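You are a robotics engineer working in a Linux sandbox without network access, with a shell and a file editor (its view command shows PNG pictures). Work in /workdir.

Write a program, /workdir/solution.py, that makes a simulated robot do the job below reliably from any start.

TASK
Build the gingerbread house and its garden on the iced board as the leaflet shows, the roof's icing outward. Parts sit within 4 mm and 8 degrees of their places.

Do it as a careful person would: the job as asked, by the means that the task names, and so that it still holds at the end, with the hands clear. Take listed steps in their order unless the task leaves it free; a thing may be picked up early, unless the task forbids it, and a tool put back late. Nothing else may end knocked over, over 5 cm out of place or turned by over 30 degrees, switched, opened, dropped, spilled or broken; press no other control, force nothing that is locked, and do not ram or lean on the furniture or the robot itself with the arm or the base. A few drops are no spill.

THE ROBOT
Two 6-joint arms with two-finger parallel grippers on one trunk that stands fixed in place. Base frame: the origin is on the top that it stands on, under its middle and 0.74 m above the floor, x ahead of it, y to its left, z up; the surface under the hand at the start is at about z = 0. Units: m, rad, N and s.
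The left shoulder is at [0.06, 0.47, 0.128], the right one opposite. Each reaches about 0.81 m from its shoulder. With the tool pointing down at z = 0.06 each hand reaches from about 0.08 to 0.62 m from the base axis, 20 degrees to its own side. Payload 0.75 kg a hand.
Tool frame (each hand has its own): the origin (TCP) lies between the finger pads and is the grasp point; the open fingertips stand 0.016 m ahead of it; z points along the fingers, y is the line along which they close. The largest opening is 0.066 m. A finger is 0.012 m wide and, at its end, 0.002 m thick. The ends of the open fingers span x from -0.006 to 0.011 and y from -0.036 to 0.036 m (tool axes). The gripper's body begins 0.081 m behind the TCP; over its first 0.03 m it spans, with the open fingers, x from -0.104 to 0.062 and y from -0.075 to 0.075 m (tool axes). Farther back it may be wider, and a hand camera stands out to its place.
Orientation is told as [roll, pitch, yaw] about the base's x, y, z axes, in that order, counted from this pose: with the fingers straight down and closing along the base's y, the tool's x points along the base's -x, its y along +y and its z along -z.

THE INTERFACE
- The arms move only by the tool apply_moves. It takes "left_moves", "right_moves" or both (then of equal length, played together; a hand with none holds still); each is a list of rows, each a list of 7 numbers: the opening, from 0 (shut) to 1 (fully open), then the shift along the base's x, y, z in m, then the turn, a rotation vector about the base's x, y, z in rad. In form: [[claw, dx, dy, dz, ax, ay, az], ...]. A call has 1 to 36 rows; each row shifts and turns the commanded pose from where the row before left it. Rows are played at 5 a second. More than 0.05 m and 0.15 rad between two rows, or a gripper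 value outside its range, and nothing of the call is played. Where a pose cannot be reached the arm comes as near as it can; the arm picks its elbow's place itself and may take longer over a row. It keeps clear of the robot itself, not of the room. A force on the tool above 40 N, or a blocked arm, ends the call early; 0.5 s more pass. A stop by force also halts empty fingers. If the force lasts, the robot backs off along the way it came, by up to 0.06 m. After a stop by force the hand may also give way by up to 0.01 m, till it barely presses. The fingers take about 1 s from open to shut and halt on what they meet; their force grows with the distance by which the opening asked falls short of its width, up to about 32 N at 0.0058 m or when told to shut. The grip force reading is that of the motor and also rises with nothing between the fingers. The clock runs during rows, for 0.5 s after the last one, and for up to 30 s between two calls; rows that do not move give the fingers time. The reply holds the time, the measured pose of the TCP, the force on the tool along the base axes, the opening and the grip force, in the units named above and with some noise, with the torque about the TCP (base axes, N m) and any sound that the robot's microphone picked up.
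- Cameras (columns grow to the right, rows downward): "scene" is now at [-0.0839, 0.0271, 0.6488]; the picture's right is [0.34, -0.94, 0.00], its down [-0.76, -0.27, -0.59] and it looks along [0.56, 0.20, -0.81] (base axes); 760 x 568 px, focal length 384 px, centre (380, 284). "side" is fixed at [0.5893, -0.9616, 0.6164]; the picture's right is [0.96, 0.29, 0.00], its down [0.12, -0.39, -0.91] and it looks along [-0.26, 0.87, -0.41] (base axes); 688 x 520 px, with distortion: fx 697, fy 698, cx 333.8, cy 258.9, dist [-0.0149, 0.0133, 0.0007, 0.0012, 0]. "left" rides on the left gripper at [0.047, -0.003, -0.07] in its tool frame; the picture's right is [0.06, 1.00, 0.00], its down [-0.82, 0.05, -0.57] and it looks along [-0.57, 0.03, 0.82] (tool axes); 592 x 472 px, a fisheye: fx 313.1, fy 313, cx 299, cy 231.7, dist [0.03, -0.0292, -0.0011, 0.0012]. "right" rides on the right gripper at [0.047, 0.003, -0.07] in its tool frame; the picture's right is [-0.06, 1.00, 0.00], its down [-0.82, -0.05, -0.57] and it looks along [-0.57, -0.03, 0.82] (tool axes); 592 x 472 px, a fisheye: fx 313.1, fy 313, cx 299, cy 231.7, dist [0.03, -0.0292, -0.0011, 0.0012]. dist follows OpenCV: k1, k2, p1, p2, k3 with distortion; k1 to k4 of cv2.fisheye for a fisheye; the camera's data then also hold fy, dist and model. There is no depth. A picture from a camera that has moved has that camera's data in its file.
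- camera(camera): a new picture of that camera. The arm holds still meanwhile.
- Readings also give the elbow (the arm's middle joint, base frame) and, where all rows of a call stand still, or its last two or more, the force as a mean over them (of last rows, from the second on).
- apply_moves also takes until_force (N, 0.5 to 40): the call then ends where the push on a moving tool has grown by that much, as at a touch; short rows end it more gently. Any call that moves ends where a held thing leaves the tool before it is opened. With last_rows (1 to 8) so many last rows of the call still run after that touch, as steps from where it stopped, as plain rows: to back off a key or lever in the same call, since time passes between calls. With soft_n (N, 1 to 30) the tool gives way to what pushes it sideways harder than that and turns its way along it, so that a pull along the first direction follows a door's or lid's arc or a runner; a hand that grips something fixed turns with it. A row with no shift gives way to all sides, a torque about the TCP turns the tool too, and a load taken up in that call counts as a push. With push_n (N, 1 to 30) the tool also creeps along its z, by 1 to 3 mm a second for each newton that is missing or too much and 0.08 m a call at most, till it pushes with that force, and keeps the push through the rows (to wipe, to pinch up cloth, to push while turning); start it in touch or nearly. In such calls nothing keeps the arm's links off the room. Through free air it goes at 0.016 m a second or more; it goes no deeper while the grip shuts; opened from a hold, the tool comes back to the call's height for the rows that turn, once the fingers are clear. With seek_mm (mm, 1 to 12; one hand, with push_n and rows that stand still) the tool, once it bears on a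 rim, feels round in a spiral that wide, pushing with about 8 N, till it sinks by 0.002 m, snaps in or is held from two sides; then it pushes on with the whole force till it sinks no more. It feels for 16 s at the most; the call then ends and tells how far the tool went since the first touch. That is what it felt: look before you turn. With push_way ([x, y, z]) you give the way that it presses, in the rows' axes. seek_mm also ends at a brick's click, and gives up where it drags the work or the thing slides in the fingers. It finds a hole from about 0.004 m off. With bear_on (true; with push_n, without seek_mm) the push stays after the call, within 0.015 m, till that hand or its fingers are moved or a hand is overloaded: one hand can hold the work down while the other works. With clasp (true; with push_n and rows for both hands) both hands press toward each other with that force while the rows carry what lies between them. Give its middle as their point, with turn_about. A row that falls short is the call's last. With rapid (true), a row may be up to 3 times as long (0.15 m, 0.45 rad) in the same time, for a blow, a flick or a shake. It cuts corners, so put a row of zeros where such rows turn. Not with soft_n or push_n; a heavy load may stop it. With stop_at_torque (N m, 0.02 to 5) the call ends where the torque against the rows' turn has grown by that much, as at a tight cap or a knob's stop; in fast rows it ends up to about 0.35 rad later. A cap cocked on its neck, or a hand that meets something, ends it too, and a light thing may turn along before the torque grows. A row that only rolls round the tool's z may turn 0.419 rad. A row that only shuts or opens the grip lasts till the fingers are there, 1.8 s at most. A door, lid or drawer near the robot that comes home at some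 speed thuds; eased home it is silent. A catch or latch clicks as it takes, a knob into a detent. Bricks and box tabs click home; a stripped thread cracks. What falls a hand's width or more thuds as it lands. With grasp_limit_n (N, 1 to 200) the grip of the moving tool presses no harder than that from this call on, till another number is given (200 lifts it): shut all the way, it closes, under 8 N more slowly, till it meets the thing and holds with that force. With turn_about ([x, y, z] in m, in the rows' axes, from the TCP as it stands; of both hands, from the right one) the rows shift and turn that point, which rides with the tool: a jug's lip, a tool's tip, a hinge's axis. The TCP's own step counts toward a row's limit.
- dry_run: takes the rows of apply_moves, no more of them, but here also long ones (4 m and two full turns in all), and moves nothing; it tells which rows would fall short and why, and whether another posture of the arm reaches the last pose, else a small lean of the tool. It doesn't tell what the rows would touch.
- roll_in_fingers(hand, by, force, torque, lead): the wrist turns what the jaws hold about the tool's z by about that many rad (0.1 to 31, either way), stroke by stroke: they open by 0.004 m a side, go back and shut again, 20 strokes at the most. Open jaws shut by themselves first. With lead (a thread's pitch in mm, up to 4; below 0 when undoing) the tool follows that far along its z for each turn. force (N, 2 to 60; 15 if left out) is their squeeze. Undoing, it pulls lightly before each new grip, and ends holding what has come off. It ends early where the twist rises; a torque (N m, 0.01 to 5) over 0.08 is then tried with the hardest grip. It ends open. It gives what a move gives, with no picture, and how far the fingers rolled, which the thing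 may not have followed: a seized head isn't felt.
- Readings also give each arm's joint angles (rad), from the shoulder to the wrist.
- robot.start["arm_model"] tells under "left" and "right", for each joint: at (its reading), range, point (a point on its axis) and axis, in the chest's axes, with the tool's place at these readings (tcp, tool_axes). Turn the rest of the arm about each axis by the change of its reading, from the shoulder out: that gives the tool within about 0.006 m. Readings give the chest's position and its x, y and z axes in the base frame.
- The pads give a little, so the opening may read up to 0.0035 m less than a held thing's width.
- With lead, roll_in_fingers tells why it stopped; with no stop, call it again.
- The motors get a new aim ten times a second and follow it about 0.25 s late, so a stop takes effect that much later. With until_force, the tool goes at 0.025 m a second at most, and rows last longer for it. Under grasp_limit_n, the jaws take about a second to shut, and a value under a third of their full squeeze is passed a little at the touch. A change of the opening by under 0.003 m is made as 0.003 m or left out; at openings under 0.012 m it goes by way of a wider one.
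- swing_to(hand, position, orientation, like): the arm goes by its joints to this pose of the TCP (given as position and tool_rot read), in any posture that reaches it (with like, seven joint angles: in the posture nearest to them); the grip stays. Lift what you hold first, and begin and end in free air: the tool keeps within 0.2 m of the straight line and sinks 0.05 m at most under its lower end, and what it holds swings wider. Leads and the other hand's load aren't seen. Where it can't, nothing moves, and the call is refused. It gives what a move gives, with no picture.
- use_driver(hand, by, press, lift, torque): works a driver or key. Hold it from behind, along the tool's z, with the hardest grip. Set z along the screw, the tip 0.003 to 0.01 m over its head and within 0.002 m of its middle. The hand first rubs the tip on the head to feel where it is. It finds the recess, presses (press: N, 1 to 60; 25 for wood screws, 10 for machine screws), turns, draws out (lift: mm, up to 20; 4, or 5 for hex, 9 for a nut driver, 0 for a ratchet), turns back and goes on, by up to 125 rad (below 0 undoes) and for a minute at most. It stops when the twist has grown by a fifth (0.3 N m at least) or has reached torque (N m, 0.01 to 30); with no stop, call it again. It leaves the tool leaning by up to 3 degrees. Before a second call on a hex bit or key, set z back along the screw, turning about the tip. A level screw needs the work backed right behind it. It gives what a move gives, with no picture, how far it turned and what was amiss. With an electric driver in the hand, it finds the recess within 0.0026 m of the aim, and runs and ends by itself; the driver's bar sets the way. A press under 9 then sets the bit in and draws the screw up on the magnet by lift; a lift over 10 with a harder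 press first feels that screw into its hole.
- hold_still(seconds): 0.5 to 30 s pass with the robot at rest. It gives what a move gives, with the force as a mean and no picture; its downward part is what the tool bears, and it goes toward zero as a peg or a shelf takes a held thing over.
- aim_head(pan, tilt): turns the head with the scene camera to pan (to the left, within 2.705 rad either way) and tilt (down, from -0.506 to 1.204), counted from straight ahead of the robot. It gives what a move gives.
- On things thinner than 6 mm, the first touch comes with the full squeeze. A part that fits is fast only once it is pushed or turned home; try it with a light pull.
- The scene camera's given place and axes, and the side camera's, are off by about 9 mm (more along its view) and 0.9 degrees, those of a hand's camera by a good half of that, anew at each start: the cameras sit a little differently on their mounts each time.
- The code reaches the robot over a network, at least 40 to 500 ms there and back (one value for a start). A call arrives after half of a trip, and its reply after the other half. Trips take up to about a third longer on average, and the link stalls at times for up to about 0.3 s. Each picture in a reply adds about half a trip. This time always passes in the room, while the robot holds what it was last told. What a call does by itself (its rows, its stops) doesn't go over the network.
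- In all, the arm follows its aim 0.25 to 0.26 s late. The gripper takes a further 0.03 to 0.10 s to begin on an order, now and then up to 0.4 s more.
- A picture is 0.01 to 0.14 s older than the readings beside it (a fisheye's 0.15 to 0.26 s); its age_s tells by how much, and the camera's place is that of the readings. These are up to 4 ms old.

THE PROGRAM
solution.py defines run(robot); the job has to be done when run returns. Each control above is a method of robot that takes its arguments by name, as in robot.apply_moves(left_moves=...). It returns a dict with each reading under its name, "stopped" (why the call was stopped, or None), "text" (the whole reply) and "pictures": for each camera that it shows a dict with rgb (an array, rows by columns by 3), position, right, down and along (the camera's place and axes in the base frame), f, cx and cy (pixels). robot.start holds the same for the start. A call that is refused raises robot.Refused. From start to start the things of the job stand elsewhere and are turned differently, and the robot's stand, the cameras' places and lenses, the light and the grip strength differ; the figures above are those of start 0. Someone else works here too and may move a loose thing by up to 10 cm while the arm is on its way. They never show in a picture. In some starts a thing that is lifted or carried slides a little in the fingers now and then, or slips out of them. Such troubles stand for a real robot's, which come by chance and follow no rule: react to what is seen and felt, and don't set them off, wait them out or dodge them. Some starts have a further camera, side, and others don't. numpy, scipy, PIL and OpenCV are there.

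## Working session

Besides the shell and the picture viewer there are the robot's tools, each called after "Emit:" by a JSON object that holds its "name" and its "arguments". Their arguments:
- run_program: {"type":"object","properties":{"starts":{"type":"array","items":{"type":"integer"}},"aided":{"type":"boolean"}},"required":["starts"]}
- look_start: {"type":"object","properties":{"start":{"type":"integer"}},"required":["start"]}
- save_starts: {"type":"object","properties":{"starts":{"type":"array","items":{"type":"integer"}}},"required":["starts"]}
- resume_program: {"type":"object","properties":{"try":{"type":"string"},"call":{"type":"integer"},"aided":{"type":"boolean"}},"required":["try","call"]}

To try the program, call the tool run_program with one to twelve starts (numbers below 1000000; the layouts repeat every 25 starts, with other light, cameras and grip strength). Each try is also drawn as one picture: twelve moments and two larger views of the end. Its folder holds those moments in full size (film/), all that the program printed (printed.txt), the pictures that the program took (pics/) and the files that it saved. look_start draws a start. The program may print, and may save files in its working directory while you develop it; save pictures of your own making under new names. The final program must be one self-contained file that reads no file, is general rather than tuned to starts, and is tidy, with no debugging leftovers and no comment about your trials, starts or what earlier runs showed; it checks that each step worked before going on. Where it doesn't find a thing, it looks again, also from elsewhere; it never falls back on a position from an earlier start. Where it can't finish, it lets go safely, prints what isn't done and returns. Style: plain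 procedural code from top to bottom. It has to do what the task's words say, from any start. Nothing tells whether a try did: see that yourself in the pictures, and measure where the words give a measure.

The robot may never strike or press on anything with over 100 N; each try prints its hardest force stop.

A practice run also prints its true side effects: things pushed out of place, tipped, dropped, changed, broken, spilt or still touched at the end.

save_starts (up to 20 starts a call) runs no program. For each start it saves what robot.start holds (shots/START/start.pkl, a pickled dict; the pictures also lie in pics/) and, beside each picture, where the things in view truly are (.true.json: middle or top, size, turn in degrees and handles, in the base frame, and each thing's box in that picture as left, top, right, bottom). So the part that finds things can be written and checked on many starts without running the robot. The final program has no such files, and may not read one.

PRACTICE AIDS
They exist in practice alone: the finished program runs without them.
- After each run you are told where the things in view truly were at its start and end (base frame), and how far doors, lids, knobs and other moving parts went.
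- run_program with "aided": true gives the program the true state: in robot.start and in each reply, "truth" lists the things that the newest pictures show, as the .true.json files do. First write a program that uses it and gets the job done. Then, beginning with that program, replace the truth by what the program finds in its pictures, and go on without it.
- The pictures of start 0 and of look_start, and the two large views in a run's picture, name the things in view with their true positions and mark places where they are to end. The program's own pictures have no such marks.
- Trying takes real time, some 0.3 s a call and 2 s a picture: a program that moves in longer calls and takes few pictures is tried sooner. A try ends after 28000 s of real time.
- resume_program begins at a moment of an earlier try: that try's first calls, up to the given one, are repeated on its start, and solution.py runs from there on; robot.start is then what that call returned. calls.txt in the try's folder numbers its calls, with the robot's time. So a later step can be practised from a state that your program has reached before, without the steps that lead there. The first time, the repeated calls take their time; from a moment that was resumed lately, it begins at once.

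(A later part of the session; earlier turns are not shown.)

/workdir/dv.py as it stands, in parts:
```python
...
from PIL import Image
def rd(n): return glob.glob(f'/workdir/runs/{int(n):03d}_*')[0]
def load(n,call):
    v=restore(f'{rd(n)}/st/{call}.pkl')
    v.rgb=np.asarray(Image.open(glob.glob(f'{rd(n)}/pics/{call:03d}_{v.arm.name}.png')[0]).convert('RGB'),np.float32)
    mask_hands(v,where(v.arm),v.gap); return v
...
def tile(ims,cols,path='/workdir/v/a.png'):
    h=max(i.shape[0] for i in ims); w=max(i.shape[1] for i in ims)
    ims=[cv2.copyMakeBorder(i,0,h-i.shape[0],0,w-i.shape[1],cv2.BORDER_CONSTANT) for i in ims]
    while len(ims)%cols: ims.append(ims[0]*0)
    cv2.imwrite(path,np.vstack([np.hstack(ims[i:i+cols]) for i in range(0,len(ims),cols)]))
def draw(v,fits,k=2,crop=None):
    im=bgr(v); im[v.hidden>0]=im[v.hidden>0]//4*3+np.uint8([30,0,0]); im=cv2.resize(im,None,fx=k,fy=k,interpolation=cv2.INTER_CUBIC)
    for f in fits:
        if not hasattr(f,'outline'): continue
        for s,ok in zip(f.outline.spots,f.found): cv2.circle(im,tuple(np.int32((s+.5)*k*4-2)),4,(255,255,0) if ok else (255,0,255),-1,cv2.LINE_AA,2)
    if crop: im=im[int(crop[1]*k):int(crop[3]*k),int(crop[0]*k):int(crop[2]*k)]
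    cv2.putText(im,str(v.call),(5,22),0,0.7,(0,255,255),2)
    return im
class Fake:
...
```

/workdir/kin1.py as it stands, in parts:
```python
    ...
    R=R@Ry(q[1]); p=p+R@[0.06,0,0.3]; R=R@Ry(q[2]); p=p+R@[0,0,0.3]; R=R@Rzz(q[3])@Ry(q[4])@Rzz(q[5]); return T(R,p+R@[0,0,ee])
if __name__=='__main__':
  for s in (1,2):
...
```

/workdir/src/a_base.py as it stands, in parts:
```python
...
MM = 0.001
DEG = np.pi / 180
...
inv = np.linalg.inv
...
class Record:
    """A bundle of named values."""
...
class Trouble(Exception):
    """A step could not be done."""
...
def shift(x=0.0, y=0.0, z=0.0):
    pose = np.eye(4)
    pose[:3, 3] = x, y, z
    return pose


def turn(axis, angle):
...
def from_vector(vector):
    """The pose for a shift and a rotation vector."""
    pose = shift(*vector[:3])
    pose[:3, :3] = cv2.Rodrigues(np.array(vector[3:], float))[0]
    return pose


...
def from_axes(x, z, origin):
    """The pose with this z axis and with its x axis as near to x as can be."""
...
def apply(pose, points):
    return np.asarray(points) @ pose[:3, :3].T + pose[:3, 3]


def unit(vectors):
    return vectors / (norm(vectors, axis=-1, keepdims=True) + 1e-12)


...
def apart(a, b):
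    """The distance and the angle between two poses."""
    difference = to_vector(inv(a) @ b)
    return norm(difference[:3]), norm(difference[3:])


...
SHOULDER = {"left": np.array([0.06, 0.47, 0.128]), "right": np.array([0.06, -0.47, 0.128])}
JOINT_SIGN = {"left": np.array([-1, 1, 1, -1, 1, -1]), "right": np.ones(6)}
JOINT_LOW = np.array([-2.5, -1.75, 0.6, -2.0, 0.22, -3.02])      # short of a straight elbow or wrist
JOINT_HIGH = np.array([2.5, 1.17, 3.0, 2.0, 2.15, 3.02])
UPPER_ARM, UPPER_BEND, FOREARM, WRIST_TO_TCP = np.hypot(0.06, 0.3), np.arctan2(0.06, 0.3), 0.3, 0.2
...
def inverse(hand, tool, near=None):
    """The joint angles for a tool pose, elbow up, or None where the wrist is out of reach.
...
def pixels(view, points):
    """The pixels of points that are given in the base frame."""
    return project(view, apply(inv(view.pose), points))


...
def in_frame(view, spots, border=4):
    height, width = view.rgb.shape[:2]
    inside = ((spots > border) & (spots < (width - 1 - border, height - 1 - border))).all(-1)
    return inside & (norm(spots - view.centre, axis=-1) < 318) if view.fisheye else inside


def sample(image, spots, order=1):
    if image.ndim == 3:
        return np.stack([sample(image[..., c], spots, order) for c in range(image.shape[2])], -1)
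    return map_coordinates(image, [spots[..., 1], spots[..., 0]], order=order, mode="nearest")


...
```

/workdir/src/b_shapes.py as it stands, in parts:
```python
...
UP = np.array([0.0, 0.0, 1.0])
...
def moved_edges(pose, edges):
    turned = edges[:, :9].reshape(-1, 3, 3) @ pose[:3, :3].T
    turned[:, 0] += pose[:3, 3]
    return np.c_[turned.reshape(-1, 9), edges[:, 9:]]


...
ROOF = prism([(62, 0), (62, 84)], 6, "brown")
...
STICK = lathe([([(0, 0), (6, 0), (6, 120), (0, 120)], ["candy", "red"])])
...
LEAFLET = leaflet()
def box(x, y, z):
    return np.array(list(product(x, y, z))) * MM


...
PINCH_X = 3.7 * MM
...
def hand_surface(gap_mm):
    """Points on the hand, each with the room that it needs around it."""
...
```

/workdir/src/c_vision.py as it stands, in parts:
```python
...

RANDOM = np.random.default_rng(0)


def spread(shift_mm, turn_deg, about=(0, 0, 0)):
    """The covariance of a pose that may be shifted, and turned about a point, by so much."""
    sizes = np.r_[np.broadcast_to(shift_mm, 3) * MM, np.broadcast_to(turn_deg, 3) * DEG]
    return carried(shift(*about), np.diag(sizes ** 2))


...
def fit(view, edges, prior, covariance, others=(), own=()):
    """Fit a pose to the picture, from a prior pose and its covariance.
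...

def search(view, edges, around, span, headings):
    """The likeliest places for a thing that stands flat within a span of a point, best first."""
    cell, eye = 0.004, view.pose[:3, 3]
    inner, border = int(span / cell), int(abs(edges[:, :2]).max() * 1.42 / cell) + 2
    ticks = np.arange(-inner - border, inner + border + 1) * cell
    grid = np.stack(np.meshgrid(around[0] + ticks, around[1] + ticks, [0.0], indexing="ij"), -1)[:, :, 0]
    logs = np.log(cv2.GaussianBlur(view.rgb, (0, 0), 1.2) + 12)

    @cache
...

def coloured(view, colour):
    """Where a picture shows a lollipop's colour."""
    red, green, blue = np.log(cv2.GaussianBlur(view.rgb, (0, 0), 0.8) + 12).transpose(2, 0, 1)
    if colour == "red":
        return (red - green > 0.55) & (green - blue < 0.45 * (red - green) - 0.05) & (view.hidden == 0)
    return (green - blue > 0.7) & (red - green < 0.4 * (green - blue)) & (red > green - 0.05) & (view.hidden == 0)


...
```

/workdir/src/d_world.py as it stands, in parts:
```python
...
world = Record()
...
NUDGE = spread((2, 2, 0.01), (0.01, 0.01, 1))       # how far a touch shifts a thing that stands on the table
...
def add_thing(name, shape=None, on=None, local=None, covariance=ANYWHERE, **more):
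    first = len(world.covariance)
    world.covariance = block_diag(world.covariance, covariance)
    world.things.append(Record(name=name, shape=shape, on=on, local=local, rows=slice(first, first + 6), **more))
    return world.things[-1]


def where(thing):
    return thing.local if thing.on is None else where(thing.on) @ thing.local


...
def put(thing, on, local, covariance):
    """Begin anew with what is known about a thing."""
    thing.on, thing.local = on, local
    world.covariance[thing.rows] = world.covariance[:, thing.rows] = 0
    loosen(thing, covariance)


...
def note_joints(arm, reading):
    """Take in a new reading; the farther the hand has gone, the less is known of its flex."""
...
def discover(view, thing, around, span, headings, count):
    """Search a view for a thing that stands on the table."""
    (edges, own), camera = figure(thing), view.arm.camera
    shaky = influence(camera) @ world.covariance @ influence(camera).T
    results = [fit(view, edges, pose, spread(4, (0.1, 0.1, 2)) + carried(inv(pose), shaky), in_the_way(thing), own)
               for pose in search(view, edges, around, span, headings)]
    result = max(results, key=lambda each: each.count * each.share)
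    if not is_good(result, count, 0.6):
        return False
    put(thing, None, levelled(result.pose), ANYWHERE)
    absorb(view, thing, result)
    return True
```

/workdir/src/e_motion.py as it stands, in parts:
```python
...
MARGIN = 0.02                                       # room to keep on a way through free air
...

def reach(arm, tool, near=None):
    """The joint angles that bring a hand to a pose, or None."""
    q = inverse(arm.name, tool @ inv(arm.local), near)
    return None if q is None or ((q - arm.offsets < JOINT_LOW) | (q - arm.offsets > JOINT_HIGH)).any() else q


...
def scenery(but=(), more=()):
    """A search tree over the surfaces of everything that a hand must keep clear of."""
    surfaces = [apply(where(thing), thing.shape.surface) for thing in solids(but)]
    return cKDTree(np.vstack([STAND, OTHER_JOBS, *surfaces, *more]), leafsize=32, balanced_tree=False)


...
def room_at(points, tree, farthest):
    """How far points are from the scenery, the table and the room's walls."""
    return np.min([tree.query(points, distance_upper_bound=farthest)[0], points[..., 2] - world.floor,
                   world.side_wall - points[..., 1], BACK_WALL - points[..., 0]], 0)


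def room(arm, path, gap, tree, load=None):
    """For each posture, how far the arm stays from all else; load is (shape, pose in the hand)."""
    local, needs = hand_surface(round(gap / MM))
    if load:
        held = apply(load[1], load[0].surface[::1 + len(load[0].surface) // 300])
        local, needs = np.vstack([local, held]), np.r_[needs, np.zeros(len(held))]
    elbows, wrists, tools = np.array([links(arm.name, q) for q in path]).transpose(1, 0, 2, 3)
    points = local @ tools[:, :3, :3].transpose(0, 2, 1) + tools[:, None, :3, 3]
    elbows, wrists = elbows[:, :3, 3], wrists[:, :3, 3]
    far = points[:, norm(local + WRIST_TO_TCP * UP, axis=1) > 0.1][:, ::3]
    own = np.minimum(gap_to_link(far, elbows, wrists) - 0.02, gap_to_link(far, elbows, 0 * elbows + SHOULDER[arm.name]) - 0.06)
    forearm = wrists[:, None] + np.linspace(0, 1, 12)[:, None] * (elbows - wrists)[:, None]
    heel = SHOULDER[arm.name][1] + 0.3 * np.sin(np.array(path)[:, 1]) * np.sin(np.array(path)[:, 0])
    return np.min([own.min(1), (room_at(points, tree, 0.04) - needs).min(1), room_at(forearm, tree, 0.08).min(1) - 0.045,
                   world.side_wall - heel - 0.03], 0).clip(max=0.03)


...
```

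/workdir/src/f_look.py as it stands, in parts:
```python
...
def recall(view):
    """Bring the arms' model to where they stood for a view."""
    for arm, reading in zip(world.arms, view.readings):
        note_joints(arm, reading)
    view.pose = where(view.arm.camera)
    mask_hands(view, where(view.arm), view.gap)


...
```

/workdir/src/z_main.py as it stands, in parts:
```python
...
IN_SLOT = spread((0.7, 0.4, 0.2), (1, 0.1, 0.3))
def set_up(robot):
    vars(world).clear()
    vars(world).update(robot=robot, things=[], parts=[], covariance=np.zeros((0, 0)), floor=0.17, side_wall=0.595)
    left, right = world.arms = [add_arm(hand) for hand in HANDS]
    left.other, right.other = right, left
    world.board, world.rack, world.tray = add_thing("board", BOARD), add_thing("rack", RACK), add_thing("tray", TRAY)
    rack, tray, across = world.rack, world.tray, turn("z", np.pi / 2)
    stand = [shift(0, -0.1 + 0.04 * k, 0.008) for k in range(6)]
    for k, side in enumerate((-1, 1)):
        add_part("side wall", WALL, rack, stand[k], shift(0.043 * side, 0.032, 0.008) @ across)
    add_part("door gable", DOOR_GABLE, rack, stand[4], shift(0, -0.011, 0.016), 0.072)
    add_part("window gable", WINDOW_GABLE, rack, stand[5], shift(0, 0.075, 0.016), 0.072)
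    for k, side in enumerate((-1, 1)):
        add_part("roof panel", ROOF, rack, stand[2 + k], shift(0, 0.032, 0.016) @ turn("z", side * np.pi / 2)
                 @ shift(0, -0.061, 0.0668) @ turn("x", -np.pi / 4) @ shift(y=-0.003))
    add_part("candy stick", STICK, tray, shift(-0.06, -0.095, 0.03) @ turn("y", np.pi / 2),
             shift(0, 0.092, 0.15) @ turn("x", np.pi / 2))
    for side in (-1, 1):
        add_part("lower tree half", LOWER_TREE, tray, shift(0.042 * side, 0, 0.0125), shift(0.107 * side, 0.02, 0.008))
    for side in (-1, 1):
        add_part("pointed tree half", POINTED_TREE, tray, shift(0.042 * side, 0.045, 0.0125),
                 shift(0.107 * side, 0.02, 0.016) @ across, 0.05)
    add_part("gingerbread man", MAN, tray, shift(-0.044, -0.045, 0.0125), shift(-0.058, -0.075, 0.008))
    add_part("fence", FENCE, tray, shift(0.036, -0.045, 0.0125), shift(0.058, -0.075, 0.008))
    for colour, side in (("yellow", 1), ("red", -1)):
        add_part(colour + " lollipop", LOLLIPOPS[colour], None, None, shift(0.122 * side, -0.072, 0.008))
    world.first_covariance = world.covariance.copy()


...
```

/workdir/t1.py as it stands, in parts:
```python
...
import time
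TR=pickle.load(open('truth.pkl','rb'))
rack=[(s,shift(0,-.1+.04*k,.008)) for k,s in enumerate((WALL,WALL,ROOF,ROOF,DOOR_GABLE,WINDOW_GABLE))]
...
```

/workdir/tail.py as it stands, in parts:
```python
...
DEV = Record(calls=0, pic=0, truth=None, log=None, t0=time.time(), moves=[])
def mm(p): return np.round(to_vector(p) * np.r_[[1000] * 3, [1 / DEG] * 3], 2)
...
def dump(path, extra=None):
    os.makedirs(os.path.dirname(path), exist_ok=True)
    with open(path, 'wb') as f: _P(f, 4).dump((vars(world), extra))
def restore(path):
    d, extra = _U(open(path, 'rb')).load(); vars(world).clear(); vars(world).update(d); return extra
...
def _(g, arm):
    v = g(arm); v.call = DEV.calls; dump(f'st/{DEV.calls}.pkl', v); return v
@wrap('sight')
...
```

View /workdir/start0/pics/000_scene.png

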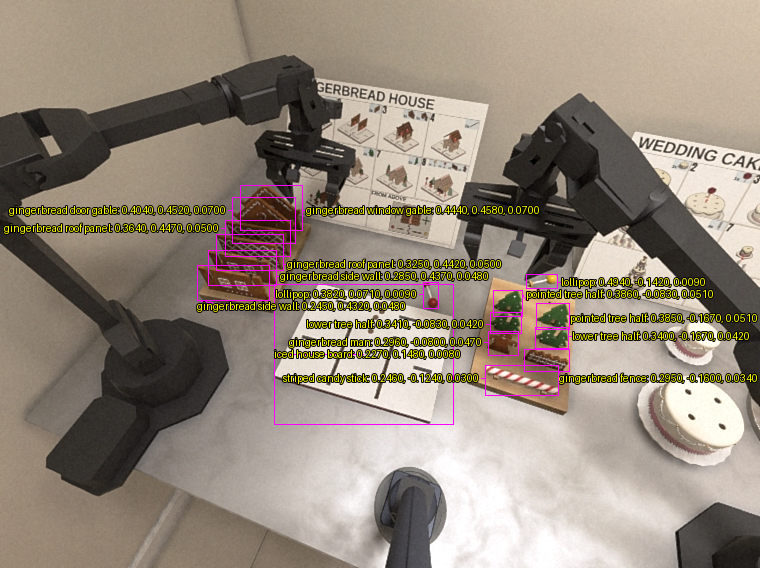

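```bash
cd /workdir; python3 - <<'E'
import re
p='src/a_base.py'; s=open(p).read()
s=s.replace("JOINT_LOW = np.array([-2.5, -1.75, 0.6, -2.0, 0.22, -3.02])","JOINT_LOW = np.array([-2.5, -1.75, 0.6, -2.0, 0.22, -2.97])").replace("2.15, 3.02])","2.15, 2.97])")
open(p,'w').write(s)
p='src/e_motion.py'; s=open(p).read()
s=s.replace('''def reach(arm, tool, near=None):
    """The joint angles that bring a hand to a pose, or None."""
    q = inverse(arm.name, tool @ inv(arm.local), near)
    return None if q is None or ((q - arm.offsets < JOINT_LOW) | (q - arm.offsets > JOINT_HIGH)).any() else q
''','''def reach(arm, tool, near=None, spare=0.0):
    """The joint angles that bring a hand to a pose, with so much to spare before their limits, or None."""
    q = inverse(arm.name, tool @ inv(arm.local), near)
    return q if q is not None and np.minimum(q - arm.offsets - JOINT_LOW, JOINT_HIGH - q + arm.offsets).min() > spare else None
''')
s=s.replace('''    heel = SHOULDER[arm.name][1] + 0.3 * np.sin(np.array(path)[:, 1]) * np.sin(np.array(path)[:, 0])
    return np.min([own.min(1), (room_at(points, tree, 0.04) - needs).min(1), room_at(forearm, tree, 0.08).min(1) - 0.045,
                   world.side_wall - heel - 0.03], 0).clip(max=0.03)
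''','''    waist, shoulder, elbow = np.array(path)[:, :3].T
    heel = SHOULDER[arm.name][1] + 0.3 * np.sin(shoulder) * np.sin(waist)
    ahead = UPPER_ARM * np.sin(shoulder + UPPER_BEND) + FOREARM * np.sin(shoulder + elbow)
    return np.min([own.min(1), (room_at(points, tree, 0.04) - needs).min(1), room_at(forearm, tree, 0.08).min(1) - 0.045,
                   world.side_wall - heel - 0.03, ahead - 0.08], 0).clip(max=0.03)
''')
open(p,'w').write(s)
E
cat > src/g_plan.py <<'E'


# ---------------------------------------------------------------- choosing grips
# A grip is the pose of the tool in a part's frame, with the gap to come with and a cost.  A hold is a grip by an
# arm on the part at some pose.  Where no hold serves both to take a part and to set it, it is handed over.

PINCH = shift(PINCH_X, 0, 0.007)
FLIPS = (np.eye(4), turn("z", np.pi))
APPROACH = 0.035


def make_grips(pinch, width, cost):
    return [Record(pose=pinch @ flip @ inv(PINCH), gap=width + 0.012, width=width, cost=cost) for flip in FLIPS]


@cache
def grips_of(shape):
    grips = []
    if shape is STICK:
        for angle, station in product(range(-45, 46, 15), (0.06, 0.035, 0.085)):
            grips += make_grips(shift(z=station) @ turn("y", (90 + angle) * DEG) @ shift(z=-0.0035), 0.012,
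                                abs(angle) / 60 + 20 * abs(station - 0.06))[:1]
    elif shape.round:
        for angle in range(60, 121, 15):
            grips += make_grips(shift(z=0.031) @ turn("y", angle * DEG) @ shift(z=-0.0035), 0.004, 0.0)
        for angle in range(60, 181, 15):
            grips += make_grips(shift(z=0.057) @ turn("y", angle * DEG), 0.022, 0.3)
    else:
        outline, middle = np.float32(shape.outline), shape.surface.mean(0) * (1, 0, 1)
        pad = box((-6.5, 0, 6.5), [0], (-5, 0, 4, 9))
        for angle, lane in product(range(-120, 121, 15), np.linspace(-0.3, 0.3, 7) * np.ptp(outline, axis=0).max()):
            for depth in np.arange(-0.09, 0.02, 0.002):
                pinch = shift(*middle) @ turn("y", (180 + angle) * DEG) @ shift(lane, 0, depth)
                if sum(cv2.pointPolygonTest(outline, spot[::2], False) < 0 for spot in apply(pinch, pad)) < 2:
                    if apply(inv(pinch), shape.surface)[:, 2].min() > -0.04:
                        grips += make_grips(pinch, 0.006, abs(angle) / 120 + 25 * abs(pinch[0, 3]))
                    break
    return grips


@cache
def likenesses(shape):
    """The turns that leave a part looking the same."""
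    if not shape.round:
        return FLIPS[:1] if shape is ROOF else FLIPS
    rolls = [turn("z", k * 15 * DEG) for k in range(24)]
    return rolls + [shift(z=0.12) @ turn("x", np.pi) @ roll for roll in rolls if shape is STICK]


def strain(arm, q):
    """A cost for a posture that is near its limits or has the forearm twisted."""
    spare = np.minimum(q - JOINT_LOW, JOINT_HIGH - q)
    return np.clip(0.4 - spare, 0, None).sum() * 2 + 0.3 * abs(q[3])


def try_hold(arm, part, grip, pose, rise, tree, spare, also=()):
    """The hold on a part at a pose, if the hand can come there open and can lift the part from there."""
    tool = pose @ grip.pose
    path = [reach(arm, tool, None, spare)] if tool[2, 2] < 0.2 else [None]
    for other in (tool @ shift(z=-APPROACH), shift(z=rise / 2) @ tool, shift(z=rise) @ tool, *also):
        if path[-1] is None:
            return None
        path.append(reach(arm, other, path[0], spare))
    clear = -1 if path[-1] is None else room(arm, path[:4], grip.gap, tree).min()
    if clear < 0.0015:
        return None
    return Record(arm=arm, grip=grip, pose=pose, q=path[0],
                  cost=grip.cost + strain(arm, path[0]) + 0.004 / clear + 0.5 * (1 + tool[2, 2]))


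def best_holds(part, poses, rise, spare, choices=None):
    """For each arm and grip, the best hold on the part at one of these poses; the best come first."""
    tree, holds = scenery([part]), []
    for arm, grip in choices or product(world.arms, grips_of(part.shape)):
        options = [try_hold(arm, part, grip, pose @ like, rise, tree, spare)
                   for pose, like in product(poses, likenesses(part.shape))]
        holds += sorted(filter(None, options), key=lambda hold: hold.cost)[:1]
    return sorted(holds, key=lambda hold: hold.cost)


def release_poses(part):
    """Where a part may be let go: a roof panel stands steeper in its hooks, and the stick hangs over the ridge."""
    goal = where(world.board) @ part.goal
    if part.shape is ROOF:
        return [goal @ steeper(angle * DEG) for angle in (14, 20, 26)]
    return [shift(z=0.003 * (part.shape is STICK)) @ goal]


def steeper(angle):
    """The move of a roof panel that is raised by an angle while its foot stays in the hooks."""
    return shift(0, 0.003, 0.006 * np.sin(angle)) @ turn("x", angle) @ shift(y=-0.003)


def meeting(part, giver, first, second, tree):
    """The postures in which the other hand can take a part with the second grip, or None."""
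    taker = giver.other
    hand = cKDTree(hand_surface(round(first.gap / MM))[0])
    options = []
    for like in likenesses(part.shape):
        theirs = inv(first.pose) @ like @ second.pose
        if theirs[2, 2] < 0.5 and theirs[2, 2] > -0.99:
            points, needs = hand_surface(round(second.gap / MM))
            if (hand.query(apply(theirs, points), distance_upper_bound=0.03)[0] - 2 * needs).min() > 0.005:
                options.append((like, theirs))
    found = []
    for k in range(60 * bool(options)):
        like, theirs = options[k % len(options)]
        inner = from_axes(UP - theirs[:3, 2], UP + theirs[:3, 2], theirs[:3, 3] / 2)
        tip = RANDOM.uniform(-0.3, 1.4)
        outer = from_axes((0, -SHOULDER[giver.name][1], 0), (np.sin(tip), 0, -np.cos(tip)),
                          RANDOM.normal((0.3, 0.02, 0.24), 0.035))
        tool = outer @ from_vector(np.r_[0, 0, 0, RANDOM.normal(0, 0.3, 3)]) @ inv(inner)
        postures = [reach(arm, pose @ shift(z=-back), None, 0.15)
                    for arm, pose in ((giver, tool), (taker, tool @ theirs)) for back in (0, APPROACH)]
        if all(q is not None for q in postures) and min(room(giver, postures[:2], first.gap, tree).min(),
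                                                        room(taker, postures[2:], second.gap, tree).min()) > MARGIN:
            found.append(Record(q=postures[0], like=like, grip=second,
                                cost=strain(giver, postures[0]) + strain(taker, postures[2])))
            if len(found) == 6:
                break
    return min(found, key=lambda each: each.cost, default=None)


def plan(part, starts, spare):
    """Of some holds, the one to begin with, and either the hold at the goal or the handover that comes next."""
    poses, rise, tree = release_poses(part), part.entry + 0.02, scenery([part])
    ends = best_holds(part, poses, rise, spare, [(start.arm, start.grip) for start in starts]) if starts else []
    pairs = [(a, b) for a, b in product(starts, ends) if a.arm is b.arm and a.grip is b.grip]
    if pairs:
        return *min(pairs, key=lambda pair: pair[0].cost + pair[1].cost), None
    pairs = sorted(product(starts, best_holds(part, poses, rise, 0.12)), key=lambda pair: pair[0].cost + pair[1].cost)
    for start, end in [(a, b) for a, b in pairs if a.arm is not b.arm][:1500]:
        handover = meeting(part, start.arm, start.grip, end.grip, tree)
        if handover:
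            return start, None, handover
    middles = sorted(grips_of(part.shape), key=lambda grip: grip.cost)
    for (start, end), middle in product([(a, b) for a, b in pairs if a.arm is b.arm][:12], middles):
        handover = meeting(part, start.arm, start.grip, middle, tree)
        if handover and meeting(part, start.arm.other, middle, end.grip, tree):
            return start, None, handover
    raise Trouble(f"no way was found to bring the {part.name} to its place")
E
cat > tp.py <<'E'
from dv import *
import time
T=pickle.load(open('truth.pkl','rb'))
def layout(n):
    set_up(Fake(n)); world.floor=0; world.side_wall=.62
    t=T[n]
    def g(name): return [shift(*x['centre'][:2])@turn('z',x['yaw']*DEG) for x in t if name in x['name']]
    put(world.board,None,g('board')[0],NUDGE); put(world.rack,None,g('door')[0]@shift(y=-.06),NUDGE); put(world.tray,None,g('stick')[0]@shift(y=.095),NUDGE)
    for p,x in zip(world.parts[-2:],[x for x in t if x['name']=='lollipop']):
        a=(x['yaw']-90)*DEG; way=unit(np.r_[np.cos(a),np.sin(a),.09])
        put(p,None,from_axes(UP,way,np.array(x['centre'])-.034*way),NUDGE)
    add_thing('leaflet',LEAFLET,None,shift(.49,.16)@turn('z',-np.pi/2)); add_thing('leaflet',LEAFLET,None,shift(.55,-.33)@turn('z',-np.pi/2))
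    for a in world.arms: note_joints(a,a.home)
if __name__=='__main__':
  for n in map(int,sys.argv[1:]):
    layout(n); out=[]; t0=time.time()
    for part in world.parts:
        t1=time.time()
        try:
            starts=best_holds(part,[where(part)],.035,.1); s=''
            while True:
                a,b,h=plan(part,starts,.1 if not s else .04); s+=a.arm.name[0].upper()
                if b: s+=f'{a.cost:.0f}{b.cost:.0f}'; break
                starts=[Record(arm=a.arm.other,grip=h.grip,cost=0)]
                if len(s)>4: s+='loop'; break
        except Trouble as e: s='X%d/%d'%(len(starts),len(best_holds(part,release_poses(part),part.entry+.02,.12)))
        out.append(s); put(part,world.board,part.goal,IN_SLOT)
    print(n,mm(where(world.board))[[0,1,5]],' '.join(out),f'{time.time()-t0:.0f}s',flush=True)
E
(python3 tp.py 0 1 2 3 > /tmp/a.txt 2>&1 & python3 tp.py 4 5 6 7 > /tmp/b.txt 2>&1; wait); cat /tmp/a.txt /tmp/b.txt
```

```text
0 [227. 148.  93.] L00 L00 L00 L00 L00 L00 L21 R10 L32 R01 L23 L10 L11 L21 RL00 27s
1 [327. 157. -88.] L00 L00 L00 L00 L00 L00 L21 L11 R11 L01 R12 L01 R11 X0/23 RL00 29s
2 [289. 166. -89.] L00 L00 L00 L00 L00 L00 L21 L11 R11 L12 R12 L01 R11 R22 X0/12 26s
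3 [333. 166. -89.] L00 L00 L00 L00 L00 L00 L22 L11 R11 L12 R13 L11 R11 L21 RL00 26s
4 [261. 147. -19.] L00 L00 L00 L00 L00 L00 L21 L11 LRL00 L12 L24 L01 L11 LR01 LRL00 30s
5 [303. 161. -86.] L00 L00 L00 L00 L00 L00 L32 L11 R10 L12 R12 L01 R11 RL00 RL00 25s
6 [ 241.  242. -179.] L00 L00 L00 L00 L01 L00 L21 L10 L11 L01 L11 L01 L22 LRL01 RL00 25s
7 [271. 187. 169.] L10 L00 L00 L00 L00 L00 L22 L11 L21 L12 L24 L01 L12 LRL00 RL00 25s
```

```bash
cd /workdir; (python3 tp.py 8 9 10 11 12 13 14 15 > /tmp/a.txt 2>&1 & python3 tp.py 16 17 18 19 20 21 22 23 24 > /tmp/b.txt 2>&1; wait); cat /tmp/a.txt /tmp/b.txt
```

```text
8 [345. 188. -92.] L00 L00 L00 L00 L00 L00 L11 L11 R11 L01 L12 L01 L11 R23 L22 25s
9 [330. 137. -90.] L00 L00 L00 L00 L00 L00 L21 L11 R10 L12 R12 L01 R11 L22 RL00 26s
10 [302. 170.  12.] L11 L00 L00 L00 L00 L00 L22 L11 LRL00 L11 RL02 L01 L11 R32 RL00 23s
11 [300. 208.   5.] L11 L00 L00 L00 L00 L00 L11 L11 L11 L01 L12 L01 L11 R22 R21 20s
12 [255. 132.  -7.] L00 L00 L00 L00 L00 L00 L22 L11 LRL00 R11 R14 R01 LRL01 X0/21 LR01 34s
13 [173. 163.  93.] L11 L00 L00 L00 L00 L00 L22 R10 LRL01 L12 L23 R11 L11 RL00 L21 25s
14 [313. 172. -88.] L00 L00 L00 L00 L00 L00 L21 L11 R11 L23 R13 L10 R11 X0/24 RL00 30s
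15 [338. 135. -89.] L00 L00 L00 L00 L00 L00 L21 L11 R10 L12 R12 L00 R11 R21 X0/12 29s
16 [292. 243. -86.] L00 L00 L00 L00 L00 L00 L11 L11 L11 L01 L01 L01 L12 LR01 RL00 23s
17 [292. 142. -88.] L00 L00 L00 L00 L00 L00 L21 L11 R10 L01 R01 L01 R11 X0/22 X1/12 28s
18 [253. 166. -23.] L10 L00 L00 L00 L00 L00 L11 L11 L11 L12 L23 L01 L11 X0/22 RL00 24s
19 [359. 143. -88.] L10 L00 L00 L00 L00 L00 L21 L11 R11 L24 R12 L10 R01 RL00 RL00 25s
20 [249. 161. 170.] L10 L00 L00 L00 L00 L00 R22 L11 L21 L12 R11 L01 L11 LRL00 X0/11 26s
21 [283. 221. -90.] L10 L00 L00 L00 L00 L00 L11 L11 R11 L01 L12 L01 L11 R21 LRL00 29s
22 [342. 205.  86.] L10 L00 L00 L00 L00 L00 L11 L10 L11 L01 L12 L01 L11 RL00 R22 29s
23 [193. 172.  90.] L00 L00 L00 L00 L00 L00 L11 R10 L11 L01 L12 L01 L11 RL00 L21 26s
24 [266. 199. -87.] L10 L00 L00 L00 L00 L00 L11 L11 R11 L11 L23 L00 L11 LR00 LRL00 30s
```

```bash
cd /workdir; ls runs/; ls runs/010_start15/st runs/010_start15/pics; cat > m.py <<'E'
from dv import *
d=glob.glob('/workdir/runs/'+sys.argv[1]+'*')[0]; k=float(sys.argv[2]); cols=int(sys.argv[3])
fs=sorted(glob.glob(d+'/pics/*_left.png')+glob.glob(d+'/pics/*_right.png'),key=lambda f:int(os.path.basename(f).split('_')[0]))
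sel=[int(x) for x in sys.argv[4:]]
ims=[]
for f in fs:
    c=int(os.path.basename(f).split('_')[0])
    if (sel and c not in sel) or c==0: continue
    im=cv2.resize(cv2.imread(f),None,fx=k,fy=k,interpolation=cv2.INTER_AREA if k<1 else cv2.INTER_CUBIC); cv2.putText(im,os.path.basename(f)[:-4],(5,18),0,.6,(0,255,255),2); ims.append(im)
tile(ims,cols)
E
python3 m.py 010_start15 0.55 5
```

```text
003_start4
004_start0
005_start0
006_start1
006_start2
007_start2
008_start1
009_start0
010_start0
010_start15
011_start15
012_start15
013_start15
runs/010_start15/pics:
000_left.json
000_left.png
000_right.json
000_right.png
000_scene.json
000_scene.png
000_side.json
000_side.png
006_left.json
006_left.png
008_left.json
008_left.png
011_right.json
011_right.png
014_left.json
014_left.png
018_left.json
018_left.png
024_left.json
024_left.png
027_left.json
027_left.png
030_left.json
030_left.png
033_left.json
033_left.png
038_right.json
038_right.png
041_right.json
041_right.png
047_right.json
047_right.png
050_right.json
050_right.png
053_right.json
053_right.png
057_right.json
057_right.png
064_left.json
064_left.png
074_left.json
074_left.png
077_left.json
077_left.png
086_left.json
086_left.png
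090_left.json
090_left.png
099_left.json
099_left.png
103_left.json
103_left.png
111_left.json
111_left.png
115_left.json
115_left.png
124_left.json
124_left.png
129_right.json
129_right.png
138_right.json
138_right.png
143_right.json
143_right.png
151_right.json
151_right.png
155_right.json
155_right.png
164_right.json
164_right.png
167_right.json
167_right.png
176_right.json
176_right.png
179_right.json
179_right.png
188_right.json
188_right.png

runs/010_start15/st:
10.pkl
101.pkl
109.pkl
113.pkl
121.pkl
124.pkl
13.pkl
132.pkl
135.pkl
143.pkl
146.pkl
154.pkl
17.pkl
19.pkl
21.pkl
23.pkl
27.pkl
29.pkl
33.pkl
35.pkl
37.pkl
4.pkl
40.pkl
45.pkl
53.pkl
56.pkl
6.pkl
64.pkl
67.pkl
75.pkl
78.pkl
8.pkl
86.pkl
89.pkl
97.pkl
```

View /workdir/v/a.png

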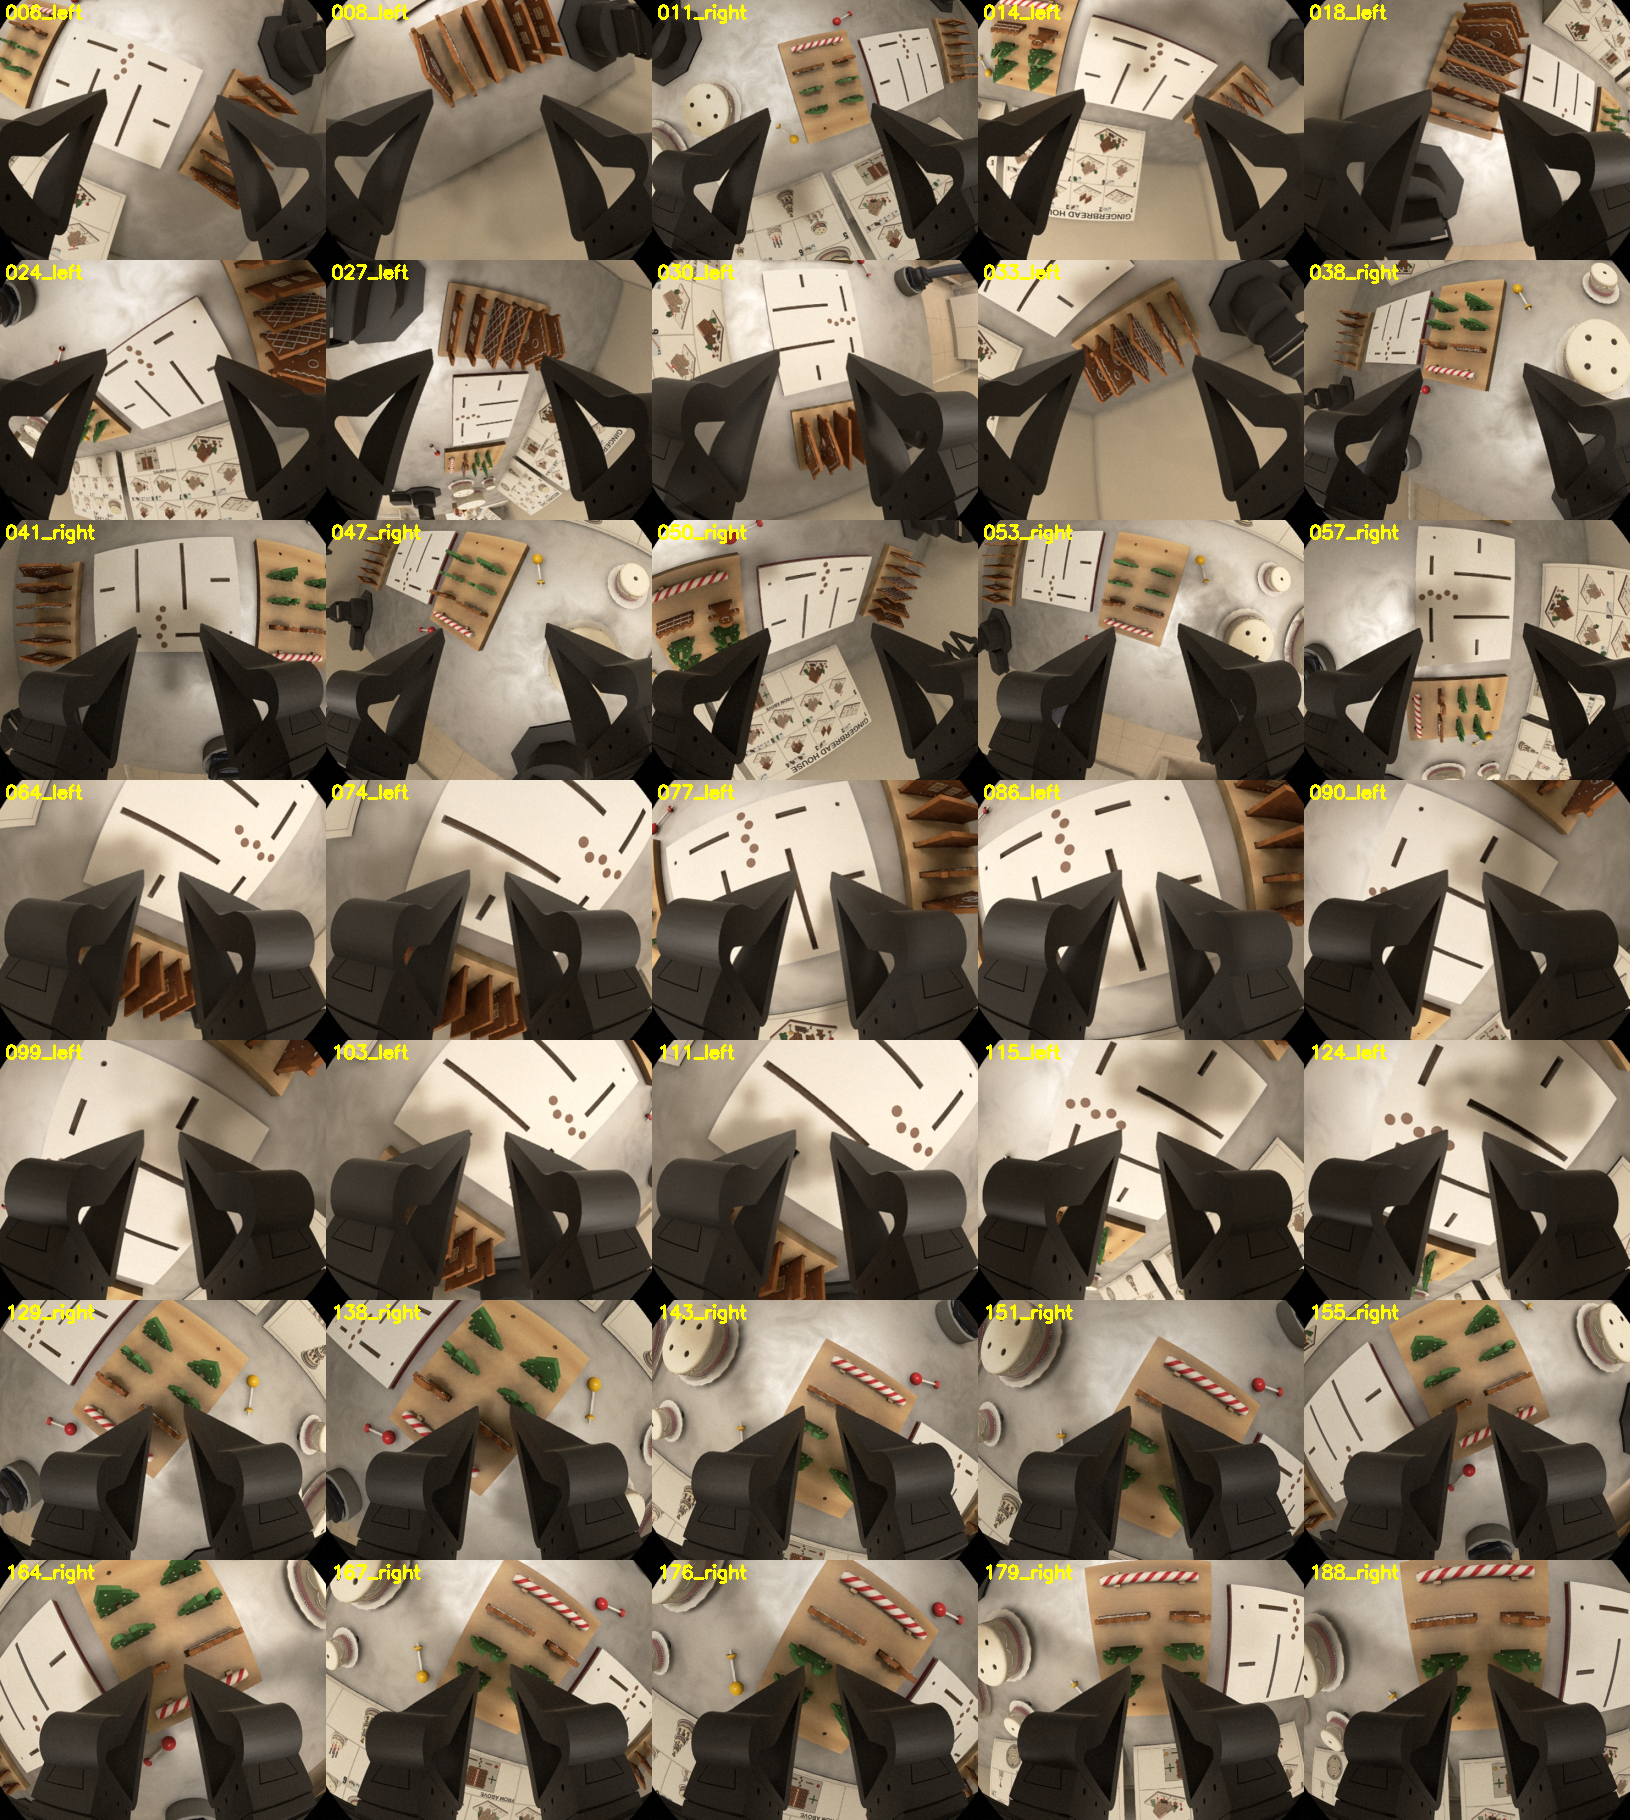

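```bash
cd /workdir; python3 - <<'E'
p='src/c_vision.py'; s=open(p).read()
a=s.index('def search('); b=s.index('def coloured')
new='''def standing_scores(view, edges, around, span, headings):
    """How well a picture shows a thing that stands flat, for each heading and each cell within a span of a point."""
    inner, border = int(span / CELL), int(abs(edges[:, :2]).max() * 1.42 / CELL) + 2
    ticks = np.arange(-inner - border, inner + border + 1) * CELL
    grid = np.stack(np.meshgrid(around[0] + ticks, around[1] + ticks, [0.0], indexing="ij"), -1)[:, :, 0]
    logs = np.log(cv2.GaussianBlur(view.rgb, (0, 0), 1.2) + 12)

    @cache
    def from_above(level):
        spots = np.float32(pixels(view, grid + UP * level * 0.005))
        shown = np.uint8(in_frame(view, spots) & (sample(view.hidden, spots, 0) == 0))
        return cv2.remap(logs, spots[..., 0], spots[..., 1], cv2.INTER_LINEAR), cv2.erode(shown, np.ones((3, 3)))

    @cache
    def evidence(level, cue, twelfth):
        picture, shown = from_above(level)
        along_x, along_y = np.gradient(picture @ np.float32(cue))
        fall = -2.5 * (along_x * np.cos(twelfth * np.pi / 6) + along_y * np.sin(twelfth * np.pi / 6))
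        across = 2.5 * np.hypot(along_x, along_y)
        near = cv2.dilate(np.float32(np.clip(fall, 0, 1) * (fall > 0.85 * across) * shown), np.ones((3, 3)))
        return cv2.GaussianBlur(near, (0, 0), 0.8) - np.float32(0.25) * shown

    size = 2 * inner + 1
    scores = np.zeros((len(headings), size, size), np.float32)
    for score, angle in zip(scores, headings):
        turned = moved_edges(turn("z", angle), edges)
        to_eye = unit(view.pose[:3, 3] - turned[:, :3] - (*around[:2], 0))
        a, b = (turned[:, 3:6] * to_eye).sum(1), (turned[:, 6:9] * to_eye).sum(1)
        outward = turned[:, 3:6] * abs(b[:, None]) + turned[:, 6:9] * abs(a[:, None])
        keys = np.rint(np.c_[turned[:, :2] / CELL + border, turned[:, 2] / 0.005,
                             np.arctan2(outward[:, 1], outward[:, 0]) * 6 / np.pi]).astype(int)
        index = np.flatnonzero(a * b < 0)
        for k in index[np.linspace(0, len(index) - 1, 220).astype(int)]:
            i, j, level, twelfth = keys[k]
            score += evidence(level, tuple(edges[k, 9:]), twelfth % 12)[i:i + size, j:j + size]
    return scores


def search(views, edges, around, span, headings):
    """The likeliest places for a thing that stands flat within a span of a point, best first."""
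    scores, best = sum(standing_scores(view, edges, around, span, headings) for view in views), []
    for k in np.argsort(-scores.max((1, 2))):
        cell = np.subtract(np.unravel_index(scores[k].argmax(), scores[k].shape), int(span / CELL))
        pose = shift(*(around[:2] + cell * CELL)) @ turn("z", headings[k])
        if all(max(np.divide(apart(pose, other), (0.015, 8 * DEG))) > 1 for other in best):
            best.append(pose)
    return best[:4]


'''
s=s[:a]+new+s[b:]
s=s.replace("RANDOM = np.random.default_rng(0)\n","RANDOM = np.random.default_rng(0)\nCELL = 0.004\n")
open(p,'w').write(s)
p='src/d_world.py'; s=open(p).read()
s=s.replace("for pose in search(view, edges, around, span, headings)]","for pose in search([view], edges, around, span, headings)]")
open(p,'w').write(s)
p='tail.py'; s=open(p).read()
s=s.replace("dump(f'st/{DEV.calls}.pkl', v); return v","dump(f'st/{DEV.calls}.pkl', v); cv2.imwrite(f'st/{DEV.calls}.png', np.uint8(v.rgb[..., ::-1]), [cv2.IMWRITE_PNG_COMPRESSION, 1]); return v")
open(p,'w').write(s)
p='dv.py'; s=open(p).read()
s=s.replace("def rd(n): return glob.glob(f'/workdir/runs/{int(n):03d}_*')[0]","def rd(n): return glob.glob(f'/workdir/runs/{n}' if '_' in str(n) else f'/workdir/runs/{int(n):03d}_*')[0]\ndef calls(n): return sorted(int(os.path.basename(f)[:-4]) for f in glob.glob(rd(n)+'/st/*.pkl'))\ndef picfile(n,call):\n    f=f'{rd(n)}/st/{call}.png'\n    return f if os.path.exists(f) else [f for f in sorted(glob.glob(rd(n)+'/pics/*t.png')) if '/000_' not in f][calls(n).index(call)]")
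s=s.replace("glob.glob(f'{rd(n)}/pics/{call:03d}_{v.arm.name}.png')[0]","picfile(n,call)")
s+='''
def survey_views(n,last):
    vs=[load(n,c) for c in calls(n) if c<=last]
    restore(f'{rd(n)}/st/{vs[-1].call}.pkl')
    for v in vs: v.arm=world.arms[v.arm.name=='right']; recall(v)
    return vs
'''
open(p,'w').write(s)
E
cat > t2.py <<'E'
from dv import *
import time
vs=survey_views('010_start15',45)
ims=[]
P=[]
for around in ((.53,.17),(.56,-.3)):
    t=time.time(); ps=search(vs,LEAFLET.edges,np.array(around),.13,np.arange(-110,-69,3)*DEG); print(time.time()-t,[mm(p)[[0,1,5]] for p in ps]); P.append(ps[0])
for v in vs:
    fs=[fit(v,LEAFLET.edges,p,spread(4,(1,.1,2))) for p in P]; print(v.call,[(f.count,round(f.share,2),mm(f.pose) if f.count>30 else '') for f in fs])
    ims.append(draw(v,fs,.6))
tile(ims,4)
# side wall
ys=np.arange(.54,.78,.002); xs=np.arange(.1,.62,.01)
G=np.stack(np.meshgrid(xs,ys,[0.],indexing='ij'),-1)[:,:,0]
for v in vs:
    sp=pixels(v,G); ok=in_frame(v,sp)&(sample(v.hidden,sp,0)==0); c=np.log(sample(cv2.GaussianBlur(v.rgb,(0,0),1.5),sp)+12); h=c[...,0]-c[...,2]
    h=np.where(ok,h,np.nan); d=h[:,6:]-h[:,:-6]; n=np.isfinite(d).sum(0)
    if n.max()>10:
        m=np.where(n>10,np.nanmedian(d,0),0); print(v.call,ys[3+m.argmax()],m.max(),np.sort(m)[-15])
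E
python3 t2.py 2>&1 | grep -v -i warn
```

```text
  m=np.where(n>10,np.nanmedian(d,0),0); print(v.call,ys[3+m.argmax()],m.max(),np.sort(m)[-15])
6.433552026748657 [array([534.,  42., -92.]), array([534., 142., -83.]), array([ 534.,   62., -101.]), array([446., 254., -80.])]
6.312289237976074 [array([ 528., -272.,  -92.]), array([ 520., -424.,  -89.]), array([ 432., -176.,  -95.]), array([ 432., -252.,  -74.])]
4 [(np.int64(33), np.float64(1.0), array([530.46,  26.34,  -3.61,   0.03,  -0.05, -89.92])), (0, 0.0, '')]
6 [(np.int64(5), np.float64(0.23), ''), (0, 0.0, '')]
8 [(np.int64(55), np.float64(0.86), array([531.01,  36.04,  -6.36,  -0.08,   0.07, -89.65])), (np.int64(48), np.float64(0.66), array([ 528.58, -281.06,   -3.38,   -0.15,    0.14,  -90.55]))]
10 [(np.int64(97), np.float64(0.75), array([534.85,  31.7 ,  -2.1 ,   0.18,  -0.2 , -90.34])), (np.int64(17), np.float64(1.0), '')]
13 [(np.int64(67), np.float64(0.66), array([536.29,  41.56,   1.26,  -0.11,   0.11, -88.75])), (np.int64(47), np.float64(0.6), array([ 535.91, -271.51,    7.15,    0.05,   -0.07,  -89.16]))]
17 [(np.int64(88), np.float64(0.99), array([524.34,  29.79,   8.34,   0.39,  -0.48, -90.18])), (np.int64(60), np.float64(0.47), array([ 532.65, -265.37,   -2.98,   -0.44,    0.44,  -92.46]))]
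19 [(np.int64(82), np.float64(0.75), array([530.31,  34.56,  11.97,  -0.44,   0.4 , -92.67])), (np.int64(59), np.float64(0.42), array([ 531.05, -268.98,   -0.89,   -0.17,    0.17,  -92.08]))]
21 [(np.int64(31), np.float64(0.79), array([531.3 ,  41.99,  -0.43,   0.  ,  -0.  , -89.83])), (0, 0.0, '')]
23 [(np.int64(27), np.float64(1.0), ''), (0, 0.0, '')]
27 [(np.int64(72), np.float64(1.0), array([533.08,  41.87,  -1.21,   0.06,  -0.08, -89.65])), (0, 0.0, '')]
29 [(0, 0.0, ''), (0, 0.0, '')]
33 [(0, 0.0, ''), (np.int64(22), np.float64(1.0), '')]
35 [(np.int64(123), np.float64(0.97), array([537.97,  33.28,   6.22,   0.35,  -0.42, -90.38])), (np.int64(17), np.float64(0.68), '')]
37 [(0, 0.0, ''), (np.int64(31), np.float64(1.0), array([ 518.81, -272.  ,   -4.33,    0.  ,   -0.01,  -89.99]))]
40 [(np.int64(63), np.float64(0.71), array([536.34,  31.76,  -2.92,   1.63,  -1.76, -91.52])), (np.int64(40), np.float64(0.77), array([ 528.53, -272.  ,    0.47,   -0.  ,   -0.  ,  -90.12]))]
45 [(np.int64(13), np.float64(0.87), ''), (0, 0.0, '')]
4 0.554 0.00587821 0.0
6 0.6380000000000001 0.053578377 0.006145239
8 0.6040000000000001 0.011974812 0.00029468536
10 0.6420000000000001 0.013861895 0.010593414
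13 0.6360000000000001 0.037676334 0.009703398
19 0.5660000000000001 0.0017786026 0.0
21 0.556 0.0004348755 0.0
23 0.6420000000000001 0.023255348 0.008756161
27 0.6360000000000001 0.009379625 0.0076770782
29 0.6420000000000001 0.014233589 0.0047643185
33 0.6440000000000001 0.0071280003 0.0048480034
35 0.5760000000000001 0.006977558 0.0050177574
37 0.6740000000000002 0.0 0.0
45 0.5660000000000001 0.02335596 0.0
```

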